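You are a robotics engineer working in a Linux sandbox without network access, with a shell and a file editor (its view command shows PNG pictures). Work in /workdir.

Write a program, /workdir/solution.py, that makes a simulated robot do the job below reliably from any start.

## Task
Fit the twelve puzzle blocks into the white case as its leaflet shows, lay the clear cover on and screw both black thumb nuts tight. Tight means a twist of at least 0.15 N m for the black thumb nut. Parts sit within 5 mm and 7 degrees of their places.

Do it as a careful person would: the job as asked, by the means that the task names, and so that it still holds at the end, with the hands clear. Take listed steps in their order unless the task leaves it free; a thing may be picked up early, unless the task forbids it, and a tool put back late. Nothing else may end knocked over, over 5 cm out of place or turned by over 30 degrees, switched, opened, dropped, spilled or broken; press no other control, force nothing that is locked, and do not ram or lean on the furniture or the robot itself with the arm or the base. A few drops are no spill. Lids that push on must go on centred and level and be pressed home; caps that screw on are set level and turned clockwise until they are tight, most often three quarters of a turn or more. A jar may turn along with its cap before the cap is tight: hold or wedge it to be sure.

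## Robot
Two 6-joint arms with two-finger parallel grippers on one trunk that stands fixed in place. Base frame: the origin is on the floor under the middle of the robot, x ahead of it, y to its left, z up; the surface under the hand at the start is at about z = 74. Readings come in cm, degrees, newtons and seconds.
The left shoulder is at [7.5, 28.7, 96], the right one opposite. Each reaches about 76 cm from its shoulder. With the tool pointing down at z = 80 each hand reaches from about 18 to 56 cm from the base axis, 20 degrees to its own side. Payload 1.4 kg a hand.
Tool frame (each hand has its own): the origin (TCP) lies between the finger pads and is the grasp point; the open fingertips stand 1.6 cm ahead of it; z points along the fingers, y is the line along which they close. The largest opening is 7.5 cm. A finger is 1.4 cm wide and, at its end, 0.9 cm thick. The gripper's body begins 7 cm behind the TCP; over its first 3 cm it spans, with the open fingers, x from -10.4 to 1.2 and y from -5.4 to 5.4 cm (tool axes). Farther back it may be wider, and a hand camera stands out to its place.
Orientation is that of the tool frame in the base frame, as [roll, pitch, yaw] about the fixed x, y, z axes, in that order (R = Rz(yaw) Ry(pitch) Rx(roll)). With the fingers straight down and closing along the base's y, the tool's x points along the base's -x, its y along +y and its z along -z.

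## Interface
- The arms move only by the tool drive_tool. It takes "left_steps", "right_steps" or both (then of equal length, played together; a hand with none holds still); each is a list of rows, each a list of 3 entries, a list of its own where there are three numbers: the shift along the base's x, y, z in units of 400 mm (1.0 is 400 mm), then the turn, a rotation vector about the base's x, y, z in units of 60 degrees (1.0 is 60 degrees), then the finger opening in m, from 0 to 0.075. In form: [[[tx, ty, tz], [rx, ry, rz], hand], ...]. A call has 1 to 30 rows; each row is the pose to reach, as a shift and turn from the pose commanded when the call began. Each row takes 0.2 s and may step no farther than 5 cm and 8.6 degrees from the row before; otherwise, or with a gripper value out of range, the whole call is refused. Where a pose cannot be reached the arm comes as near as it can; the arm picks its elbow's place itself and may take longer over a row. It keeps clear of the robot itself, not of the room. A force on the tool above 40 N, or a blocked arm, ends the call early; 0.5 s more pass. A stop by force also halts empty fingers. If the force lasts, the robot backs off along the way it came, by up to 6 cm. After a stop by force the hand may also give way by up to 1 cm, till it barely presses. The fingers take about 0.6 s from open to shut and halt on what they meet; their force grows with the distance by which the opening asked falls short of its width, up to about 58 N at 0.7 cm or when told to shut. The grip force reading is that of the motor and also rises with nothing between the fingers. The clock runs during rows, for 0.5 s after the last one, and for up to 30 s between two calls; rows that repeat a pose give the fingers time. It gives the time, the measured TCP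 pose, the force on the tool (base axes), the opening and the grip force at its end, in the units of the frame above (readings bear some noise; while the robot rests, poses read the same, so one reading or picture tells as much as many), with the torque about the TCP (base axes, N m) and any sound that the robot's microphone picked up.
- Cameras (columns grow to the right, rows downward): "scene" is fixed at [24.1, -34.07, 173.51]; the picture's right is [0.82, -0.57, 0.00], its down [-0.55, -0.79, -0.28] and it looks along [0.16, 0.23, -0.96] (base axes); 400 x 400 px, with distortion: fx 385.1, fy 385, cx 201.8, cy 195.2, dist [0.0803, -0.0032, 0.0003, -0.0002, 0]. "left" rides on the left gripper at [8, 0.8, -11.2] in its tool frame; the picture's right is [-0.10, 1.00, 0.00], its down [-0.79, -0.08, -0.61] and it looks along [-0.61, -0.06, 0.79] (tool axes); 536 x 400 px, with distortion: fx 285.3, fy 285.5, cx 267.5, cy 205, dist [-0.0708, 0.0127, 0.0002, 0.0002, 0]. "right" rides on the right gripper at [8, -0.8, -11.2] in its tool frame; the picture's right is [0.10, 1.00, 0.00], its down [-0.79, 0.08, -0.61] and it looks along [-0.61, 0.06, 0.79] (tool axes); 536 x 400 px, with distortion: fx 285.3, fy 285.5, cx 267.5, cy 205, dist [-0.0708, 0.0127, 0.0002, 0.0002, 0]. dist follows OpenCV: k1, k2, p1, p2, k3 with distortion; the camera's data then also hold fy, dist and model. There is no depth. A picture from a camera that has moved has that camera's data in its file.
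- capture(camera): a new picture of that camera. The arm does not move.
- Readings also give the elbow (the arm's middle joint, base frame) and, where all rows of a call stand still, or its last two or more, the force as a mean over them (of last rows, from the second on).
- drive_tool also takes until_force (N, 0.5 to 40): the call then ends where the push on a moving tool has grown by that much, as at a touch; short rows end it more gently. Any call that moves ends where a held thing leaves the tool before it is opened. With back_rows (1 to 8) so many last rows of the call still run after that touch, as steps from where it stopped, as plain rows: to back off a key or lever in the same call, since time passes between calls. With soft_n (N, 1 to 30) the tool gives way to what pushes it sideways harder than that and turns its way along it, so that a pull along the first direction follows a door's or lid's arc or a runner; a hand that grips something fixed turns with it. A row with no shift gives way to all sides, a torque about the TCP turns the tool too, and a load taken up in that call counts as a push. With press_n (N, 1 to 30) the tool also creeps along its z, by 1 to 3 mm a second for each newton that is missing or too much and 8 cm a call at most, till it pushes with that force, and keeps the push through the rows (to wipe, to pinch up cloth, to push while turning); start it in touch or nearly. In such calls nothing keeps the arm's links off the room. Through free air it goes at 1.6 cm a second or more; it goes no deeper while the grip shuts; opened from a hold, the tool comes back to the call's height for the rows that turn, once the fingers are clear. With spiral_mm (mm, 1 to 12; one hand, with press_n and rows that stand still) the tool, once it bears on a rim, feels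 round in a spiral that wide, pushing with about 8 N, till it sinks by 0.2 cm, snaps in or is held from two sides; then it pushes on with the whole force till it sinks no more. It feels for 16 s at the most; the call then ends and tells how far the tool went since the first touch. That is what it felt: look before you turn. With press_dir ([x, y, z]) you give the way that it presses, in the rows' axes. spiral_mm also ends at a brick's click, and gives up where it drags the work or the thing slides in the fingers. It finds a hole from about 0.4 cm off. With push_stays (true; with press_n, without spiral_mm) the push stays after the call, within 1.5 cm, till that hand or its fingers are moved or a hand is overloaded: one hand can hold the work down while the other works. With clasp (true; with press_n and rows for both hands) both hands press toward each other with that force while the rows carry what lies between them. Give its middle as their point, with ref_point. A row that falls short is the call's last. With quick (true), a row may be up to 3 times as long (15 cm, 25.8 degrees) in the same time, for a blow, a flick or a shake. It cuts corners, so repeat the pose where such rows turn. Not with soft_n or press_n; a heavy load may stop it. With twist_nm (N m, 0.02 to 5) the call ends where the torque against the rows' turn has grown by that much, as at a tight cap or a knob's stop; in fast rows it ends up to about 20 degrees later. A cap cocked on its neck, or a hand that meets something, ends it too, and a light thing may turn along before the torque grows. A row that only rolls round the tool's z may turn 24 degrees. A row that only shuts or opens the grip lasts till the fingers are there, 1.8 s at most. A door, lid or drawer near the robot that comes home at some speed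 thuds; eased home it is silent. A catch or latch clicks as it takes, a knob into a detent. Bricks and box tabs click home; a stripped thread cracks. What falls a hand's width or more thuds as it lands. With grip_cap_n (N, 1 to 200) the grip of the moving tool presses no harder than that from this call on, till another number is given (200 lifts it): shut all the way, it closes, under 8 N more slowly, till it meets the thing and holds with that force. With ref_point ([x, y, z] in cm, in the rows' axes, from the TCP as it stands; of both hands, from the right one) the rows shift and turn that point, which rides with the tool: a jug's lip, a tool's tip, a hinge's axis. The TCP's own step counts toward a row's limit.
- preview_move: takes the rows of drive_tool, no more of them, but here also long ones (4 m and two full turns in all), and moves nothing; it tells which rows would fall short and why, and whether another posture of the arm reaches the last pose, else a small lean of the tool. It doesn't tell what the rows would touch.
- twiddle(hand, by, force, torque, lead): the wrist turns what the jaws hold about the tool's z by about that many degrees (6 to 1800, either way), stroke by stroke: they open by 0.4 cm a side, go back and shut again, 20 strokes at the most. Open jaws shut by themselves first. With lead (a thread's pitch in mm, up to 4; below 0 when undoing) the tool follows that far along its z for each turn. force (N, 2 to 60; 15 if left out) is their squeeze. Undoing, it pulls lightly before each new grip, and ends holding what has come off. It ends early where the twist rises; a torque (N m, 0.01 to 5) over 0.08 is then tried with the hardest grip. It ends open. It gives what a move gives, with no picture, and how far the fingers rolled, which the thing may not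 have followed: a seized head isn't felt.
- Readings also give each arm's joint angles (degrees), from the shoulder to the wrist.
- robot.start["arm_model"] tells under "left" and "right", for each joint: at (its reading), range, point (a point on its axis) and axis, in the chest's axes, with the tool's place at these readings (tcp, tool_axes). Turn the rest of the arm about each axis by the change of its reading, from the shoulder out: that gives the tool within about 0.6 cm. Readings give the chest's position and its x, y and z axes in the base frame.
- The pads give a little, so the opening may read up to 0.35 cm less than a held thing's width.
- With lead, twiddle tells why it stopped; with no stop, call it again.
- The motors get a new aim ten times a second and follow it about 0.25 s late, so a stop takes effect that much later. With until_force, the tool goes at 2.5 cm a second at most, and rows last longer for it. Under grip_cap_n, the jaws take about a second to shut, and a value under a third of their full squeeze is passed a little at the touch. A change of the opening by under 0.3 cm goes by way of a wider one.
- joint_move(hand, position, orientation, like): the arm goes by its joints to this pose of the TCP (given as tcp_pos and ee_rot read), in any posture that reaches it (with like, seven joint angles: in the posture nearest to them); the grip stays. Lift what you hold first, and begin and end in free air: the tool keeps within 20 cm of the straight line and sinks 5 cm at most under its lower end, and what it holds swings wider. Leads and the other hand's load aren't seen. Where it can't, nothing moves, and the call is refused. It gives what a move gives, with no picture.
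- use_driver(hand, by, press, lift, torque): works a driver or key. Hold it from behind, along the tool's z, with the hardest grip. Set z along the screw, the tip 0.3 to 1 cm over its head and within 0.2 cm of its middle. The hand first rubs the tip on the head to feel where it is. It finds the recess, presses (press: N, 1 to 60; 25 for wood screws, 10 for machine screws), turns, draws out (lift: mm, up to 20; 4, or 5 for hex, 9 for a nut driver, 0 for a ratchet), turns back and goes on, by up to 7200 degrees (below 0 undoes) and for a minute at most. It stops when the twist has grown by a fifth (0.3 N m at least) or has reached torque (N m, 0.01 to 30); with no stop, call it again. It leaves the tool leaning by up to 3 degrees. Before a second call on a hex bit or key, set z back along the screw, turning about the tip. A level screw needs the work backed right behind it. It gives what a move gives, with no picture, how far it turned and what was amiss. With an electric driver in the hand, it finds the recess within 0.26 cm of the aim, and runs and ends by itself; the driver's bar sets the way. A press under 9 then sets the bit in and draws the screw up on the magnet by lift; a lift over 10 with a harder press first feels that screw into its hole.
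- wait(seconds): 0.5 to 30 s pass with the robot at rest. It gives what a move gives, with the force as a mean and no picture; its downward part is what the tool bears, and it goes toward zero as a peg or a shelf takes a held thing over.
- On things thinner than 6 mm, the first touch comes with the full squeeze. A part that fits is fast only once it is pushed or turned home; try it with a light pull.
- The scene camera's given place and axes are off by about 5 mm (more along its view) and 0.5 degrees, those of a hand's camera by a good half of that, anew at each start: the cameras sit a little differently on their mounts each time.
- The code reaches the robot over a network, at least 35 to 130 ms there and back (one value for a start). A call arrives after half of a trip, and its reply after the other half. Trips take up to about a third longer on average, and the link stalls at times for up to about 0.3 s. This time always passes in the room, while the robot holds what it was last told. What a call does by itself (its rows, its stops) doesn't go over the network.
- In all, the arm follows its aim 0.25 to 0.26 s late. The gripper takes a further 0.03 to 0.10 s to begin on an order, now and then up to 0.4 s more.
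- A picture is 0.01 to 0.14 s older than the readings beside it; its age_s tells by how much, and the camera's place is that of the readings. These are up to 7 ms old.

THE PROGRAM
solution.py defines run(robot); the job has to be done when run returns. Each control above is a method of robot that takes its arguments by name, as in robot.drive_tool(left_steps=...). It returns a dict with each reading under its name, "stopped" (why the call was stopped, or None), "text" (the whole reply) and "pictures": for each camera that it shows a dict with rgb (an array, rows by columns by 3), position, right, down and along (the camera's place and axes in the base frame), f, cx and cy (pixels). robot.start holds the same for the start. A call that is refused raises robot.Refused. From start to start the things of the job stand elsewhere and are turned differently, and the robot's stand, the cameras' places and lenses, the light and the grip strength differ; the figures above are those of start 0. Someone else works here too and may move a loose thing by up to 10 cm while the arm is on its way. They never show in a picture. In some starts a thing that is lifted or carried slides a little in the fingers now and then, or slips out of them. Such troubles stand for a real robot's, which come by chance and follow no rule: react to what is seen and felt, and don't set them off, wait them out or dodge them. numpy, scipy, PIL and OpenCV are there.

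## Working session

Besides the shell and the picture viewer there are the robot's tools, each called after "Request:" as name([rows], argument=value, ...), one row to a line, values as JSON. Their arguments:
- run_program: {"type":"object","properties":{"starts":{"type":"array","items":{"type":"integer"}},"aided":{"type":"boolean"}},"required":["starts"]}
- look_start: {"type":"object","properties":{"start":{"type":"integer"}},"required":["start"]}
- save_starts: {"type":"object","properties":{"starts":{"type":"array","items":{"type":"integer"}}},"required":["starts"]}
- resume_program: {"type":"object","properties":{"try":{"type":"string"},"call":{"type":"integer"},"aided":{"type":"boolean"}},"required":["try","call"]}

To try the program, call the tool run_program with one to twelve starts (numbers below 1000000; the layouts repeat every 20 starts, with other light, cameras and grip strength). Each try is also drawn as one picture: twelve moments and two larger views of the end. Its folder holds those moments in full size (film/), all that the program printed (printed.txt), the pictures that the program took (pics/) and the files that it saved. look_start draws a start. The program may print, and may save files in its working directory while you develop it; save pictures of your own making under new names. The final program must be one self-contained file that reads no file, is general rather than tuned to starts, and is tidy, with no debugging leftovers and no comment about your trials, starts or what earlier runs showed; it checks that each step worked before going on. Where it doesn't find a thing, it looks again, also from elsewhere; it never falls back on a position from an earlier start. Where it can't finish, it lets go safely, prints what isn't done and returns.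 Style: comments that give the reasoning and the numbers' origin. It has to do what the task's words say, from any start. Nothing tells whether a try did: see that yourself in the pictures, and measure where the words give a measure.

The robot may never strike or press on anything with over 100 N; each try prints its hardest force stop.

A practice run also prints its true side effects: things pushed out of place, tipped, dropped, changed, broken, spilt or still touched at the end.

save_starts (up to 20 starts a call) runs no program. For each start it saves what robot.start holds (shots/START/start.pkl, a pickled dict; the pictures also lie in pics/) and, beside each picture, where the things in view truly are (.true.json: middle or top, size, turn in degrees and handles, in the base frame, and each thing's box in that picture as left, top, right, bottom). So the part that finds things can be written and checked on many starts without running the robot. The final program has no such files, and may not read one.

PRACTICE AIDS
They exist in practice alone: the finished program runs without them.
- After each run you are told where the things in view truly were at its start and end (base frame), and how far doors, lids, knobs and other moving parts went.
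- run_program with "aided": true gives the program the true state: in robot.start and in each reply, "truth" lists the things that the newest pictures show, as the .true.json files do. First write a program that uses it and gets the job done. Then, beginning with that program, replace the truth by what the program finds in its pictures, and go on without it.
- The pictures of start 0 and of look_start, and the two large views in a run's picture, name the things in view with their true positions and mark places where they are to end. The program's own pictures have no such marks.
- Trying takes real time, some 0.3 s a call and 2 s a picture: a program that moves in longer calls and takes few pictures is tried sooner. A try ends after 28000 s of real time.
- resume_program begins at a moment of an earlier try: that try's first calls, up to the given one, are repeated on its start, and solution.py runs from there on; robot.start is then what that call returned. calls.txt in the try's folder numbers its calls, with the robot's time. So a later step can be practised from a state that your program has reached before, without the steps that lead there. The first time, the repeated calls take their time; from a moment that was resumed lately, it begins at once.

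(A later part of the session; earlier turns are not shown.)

View /workdir/v/a.png

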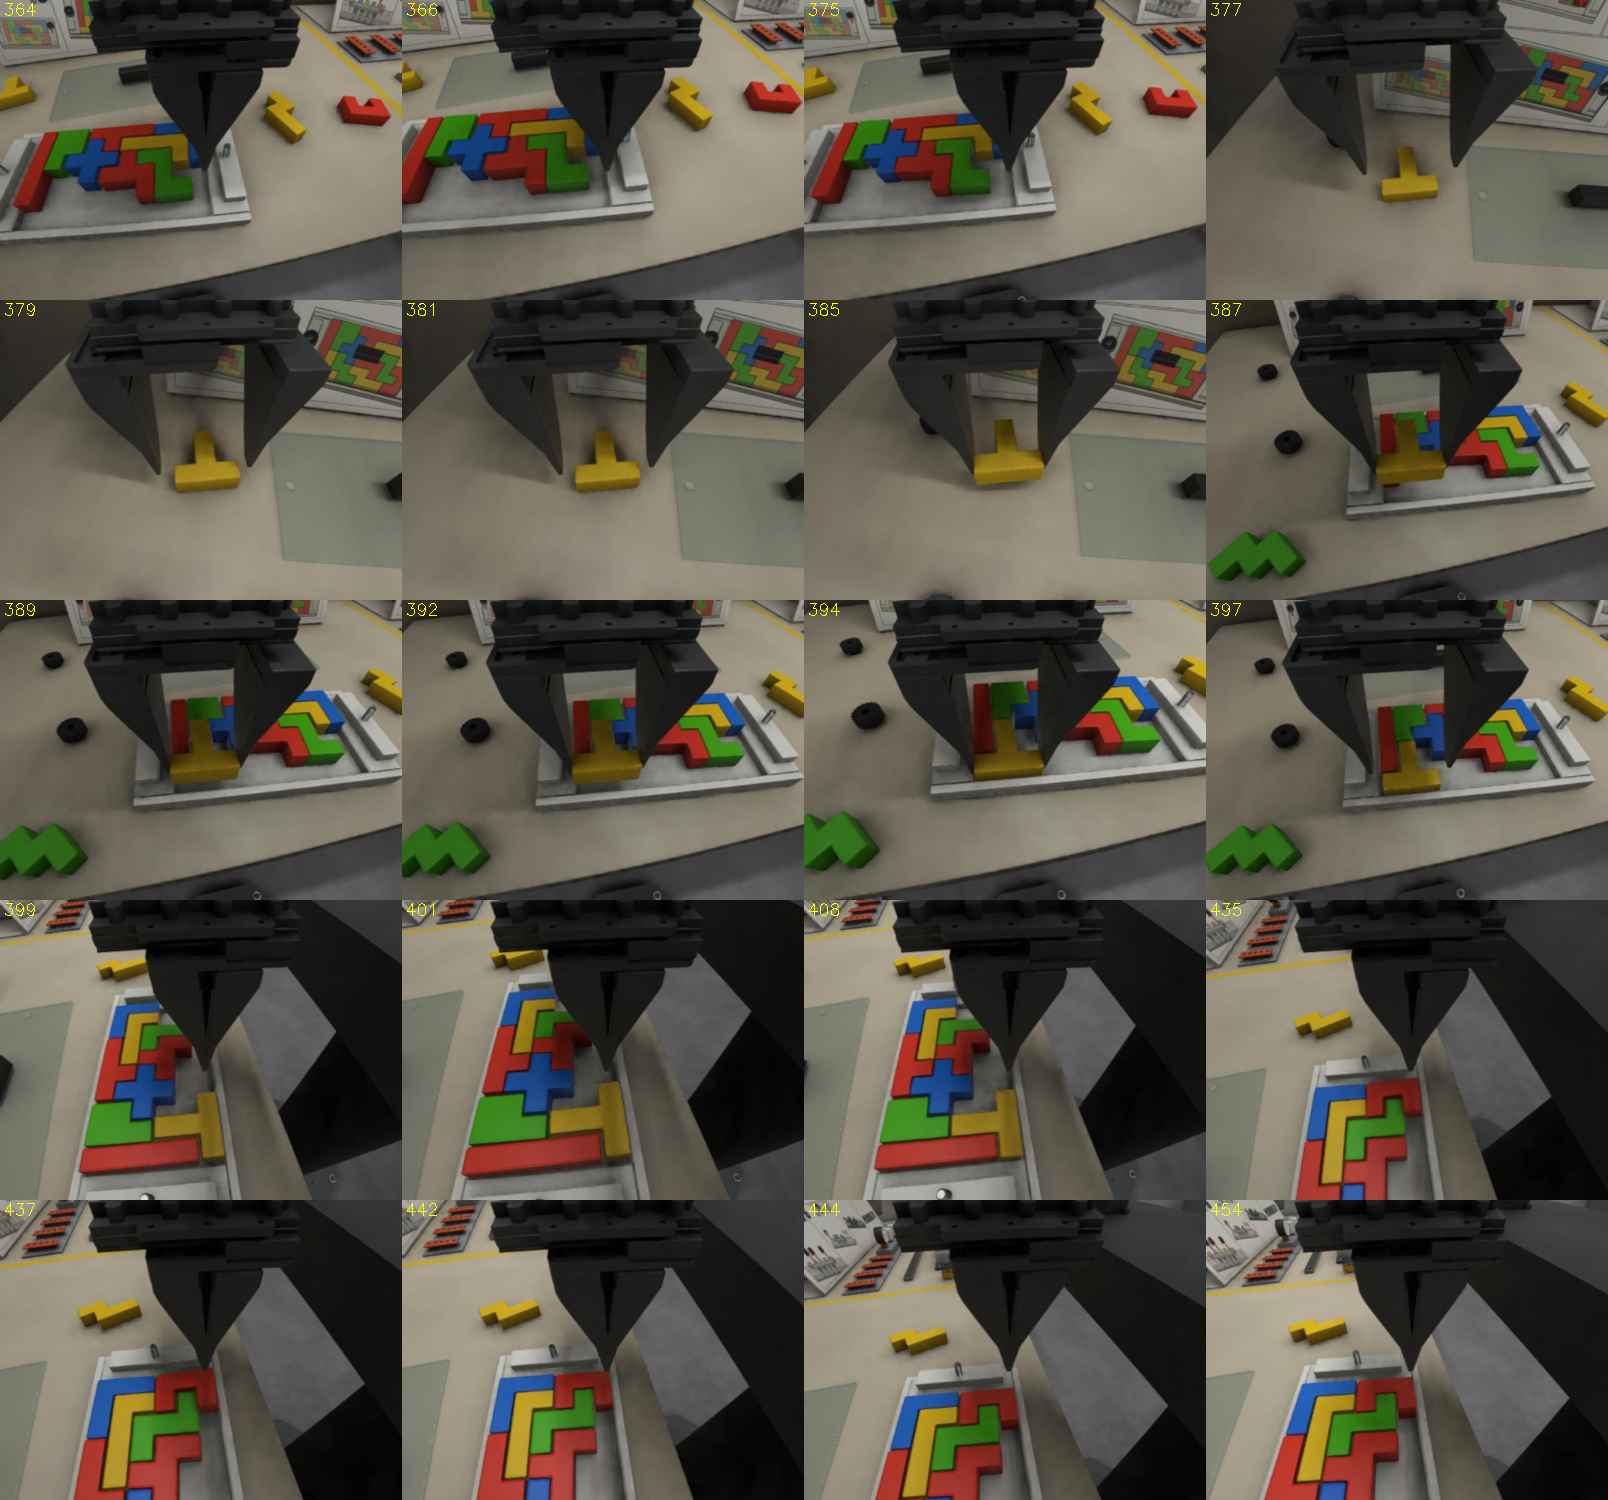

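```bash
cd /workdir; python3 - <<'E'
import cv2,numpy as np
ns=[482,484,488,490,496,498,500,504,506,508,510,512,532,534,538,542,544,546,548,550,552,555,557,559,561,565,567,569]
ims=[]
for n in ns:
    im=cv2.imread('runs/044_start209/pics/%03d_left.png'%n)[::-1,::-1].copy()
    im=cv2.resize(im,(402,300));cv2.putText(im,str(n),(3,15),0,.55,(0,255,255),1);ims.append(im)
cv2.imwrite('v/a.png',np.vstack([np.hstack(ims[i:i+4]) for i in range(0,len(ims),4)]))
E
```

```text
(no output)
```

View /workdir/v/a.png

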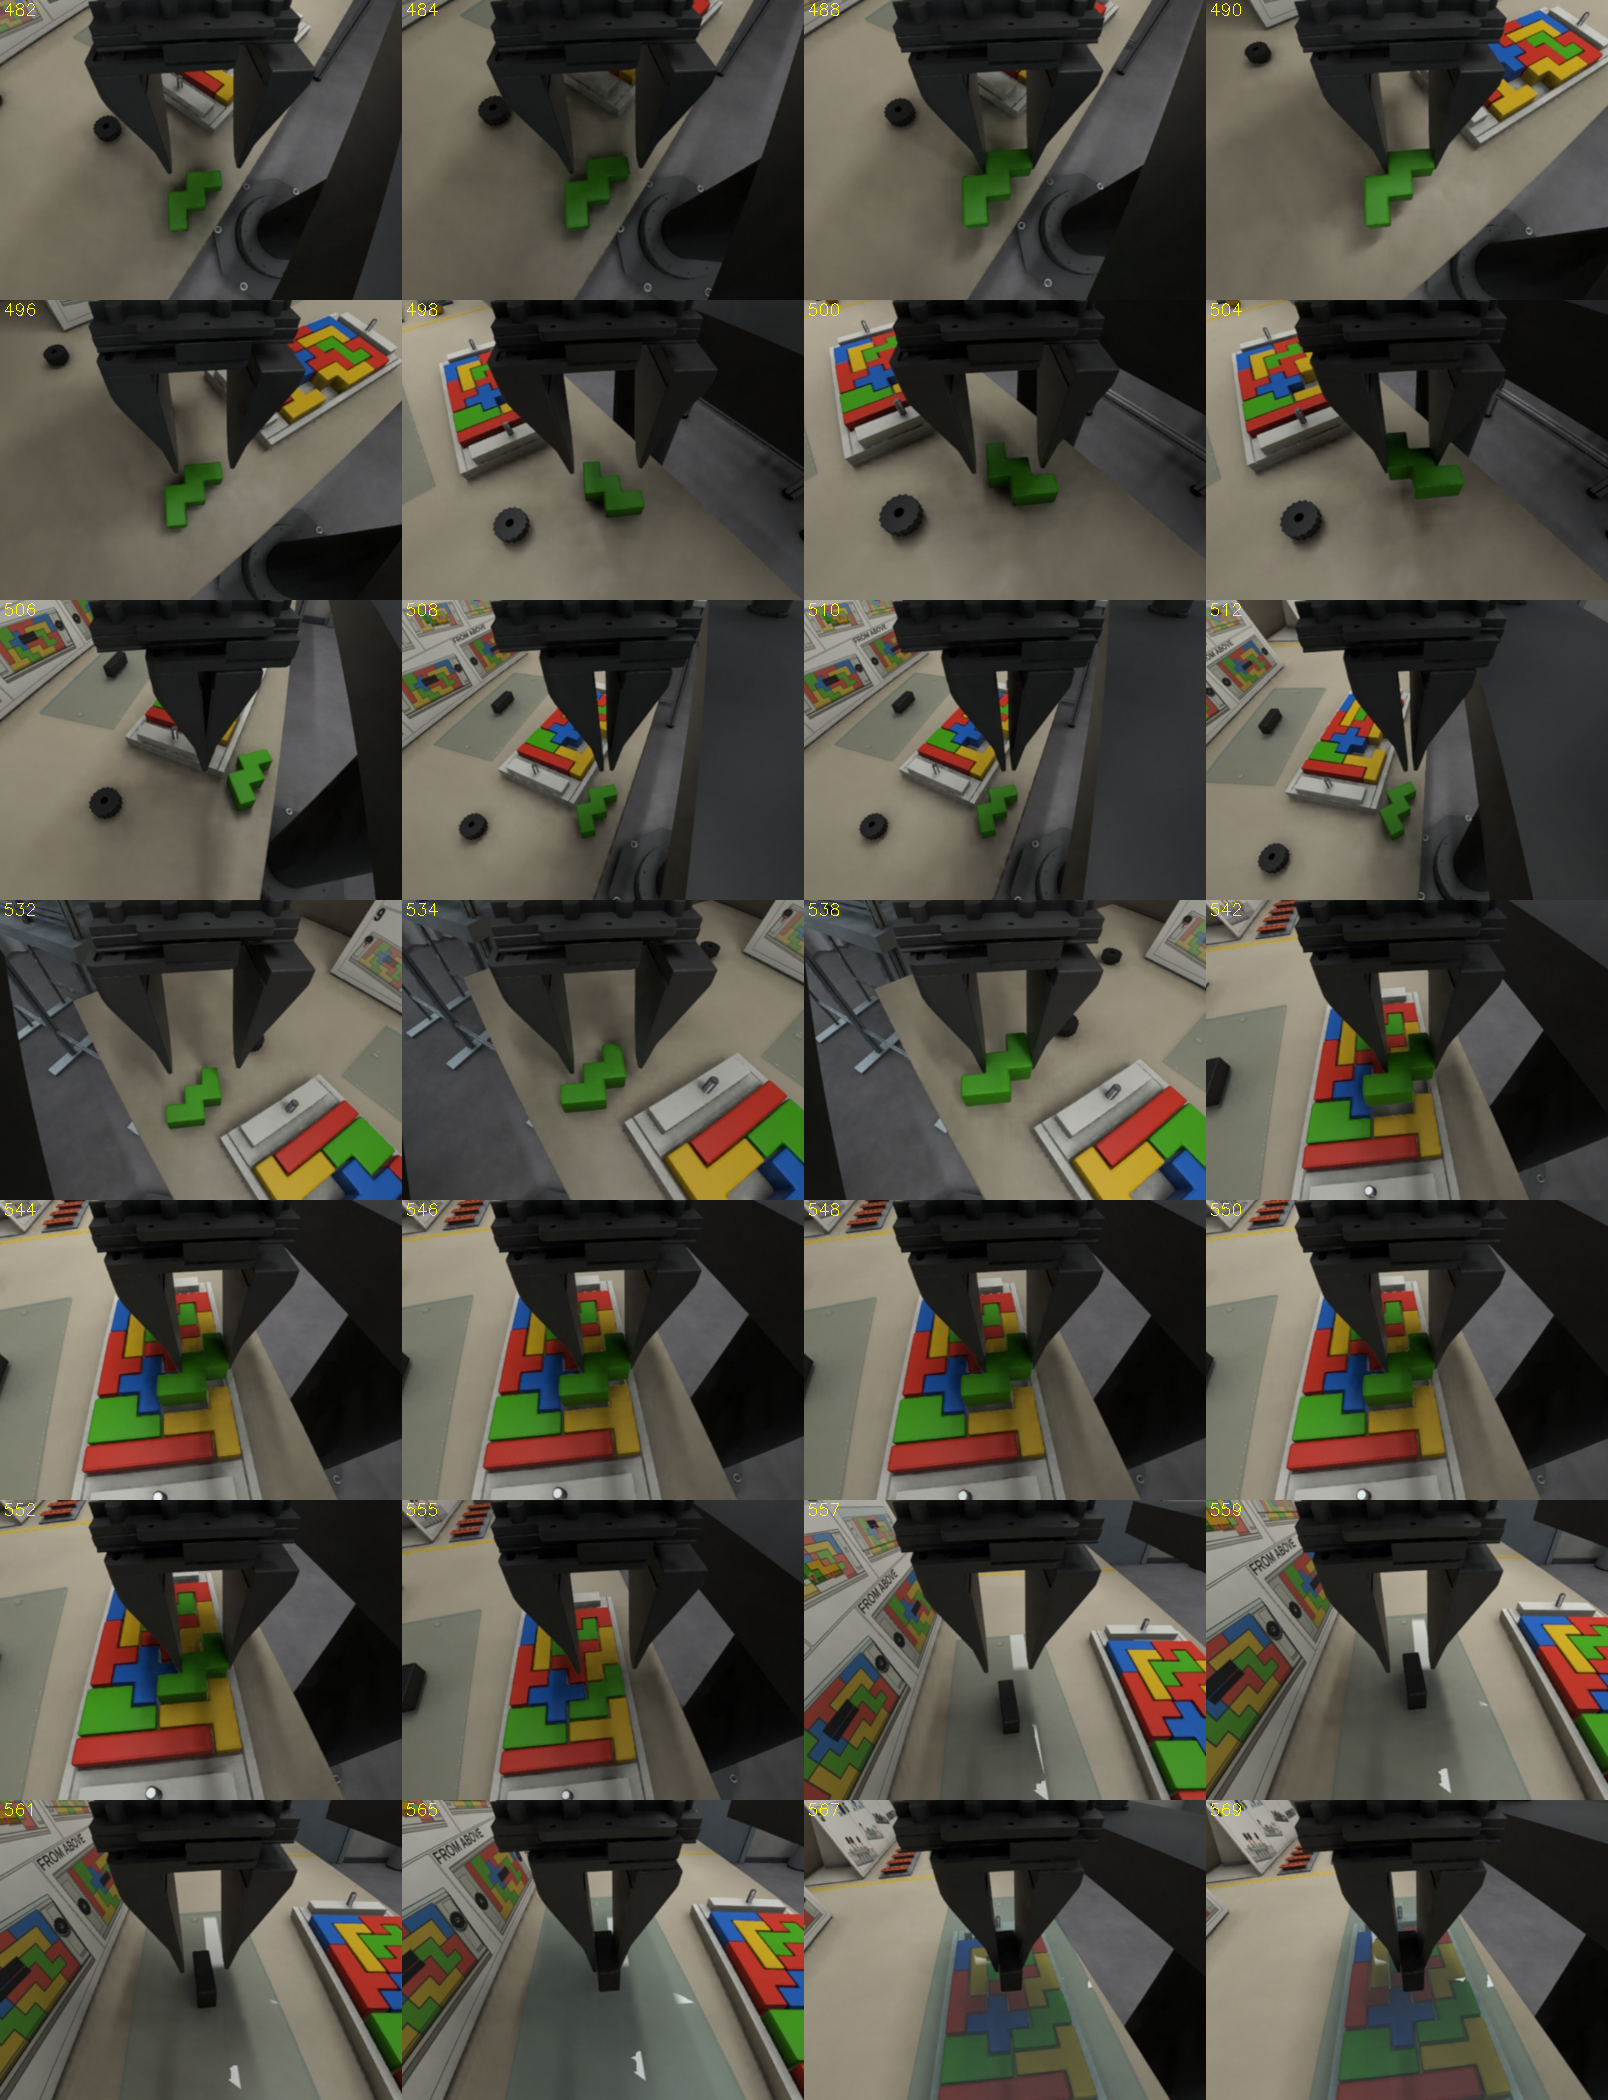

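```bash
cd /workdir; cmp solution.py runs/044_start209/solution.py && echo "same file as last run"; python3 -m py_compile solution.py && echo compiles; grep -nE "^(import|from) " solution.py; echo "--- file access / truth / debug:"; grep -nE "\bopen\(|imread|imwrite|pickle|np\.load|np\.save|truth|DEBUG|dbg|TODO" solution.py; echo "--- trial talk:"; grep -niE "#.*(trial|start [0-9]|run [0-9]|earlier run|practice)" solution.py; echo "--- last run's printouts:"; for d in runs/044_start*; do echo "$d: $(cat $d/printed.txt | cut -c1-90 | sort | uniq -c | tr '\n' '|')"; done
```

```text
same file as last run
compiles
10:import collections
11:import contextlib
12:import copy
13:import functools
14:import itertools
16:import cv2
17:import numpy as np
18:from scipy.ndimage import gaussian_filter1d
--- file access / truth / debug:
1275:    """One arm: its readings, what it was last told, and how far the readings are from the truth."""
--- trial talk:
--- last run's printouts:
runs/044_start200:       1 Held up, as the left arm was stopped (stopped in row 11 (left hand): the held thing left t|
runs/044_start203: 
runs/044_start205: 
runs/044_start206: 
runs/044_start207: 
runs/044_start209:       2 Held up, as the left arm fell short.|      1 Held up, as the left arm was stopped (stopped in row 15 (left hand): the held thing left t|      2 Held up, as the right arm fell short.|
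runs/044_start213: 
runs/044_start219: 
runs/044_start226:       1 Held up, as the V is not where it was.|
runs/044_start235:       1 Held up, as the fingers did not get down round the L.|
runs/044_start236:       1 Held up, as the Z is not where it was.|
runs/044_start271: 
```

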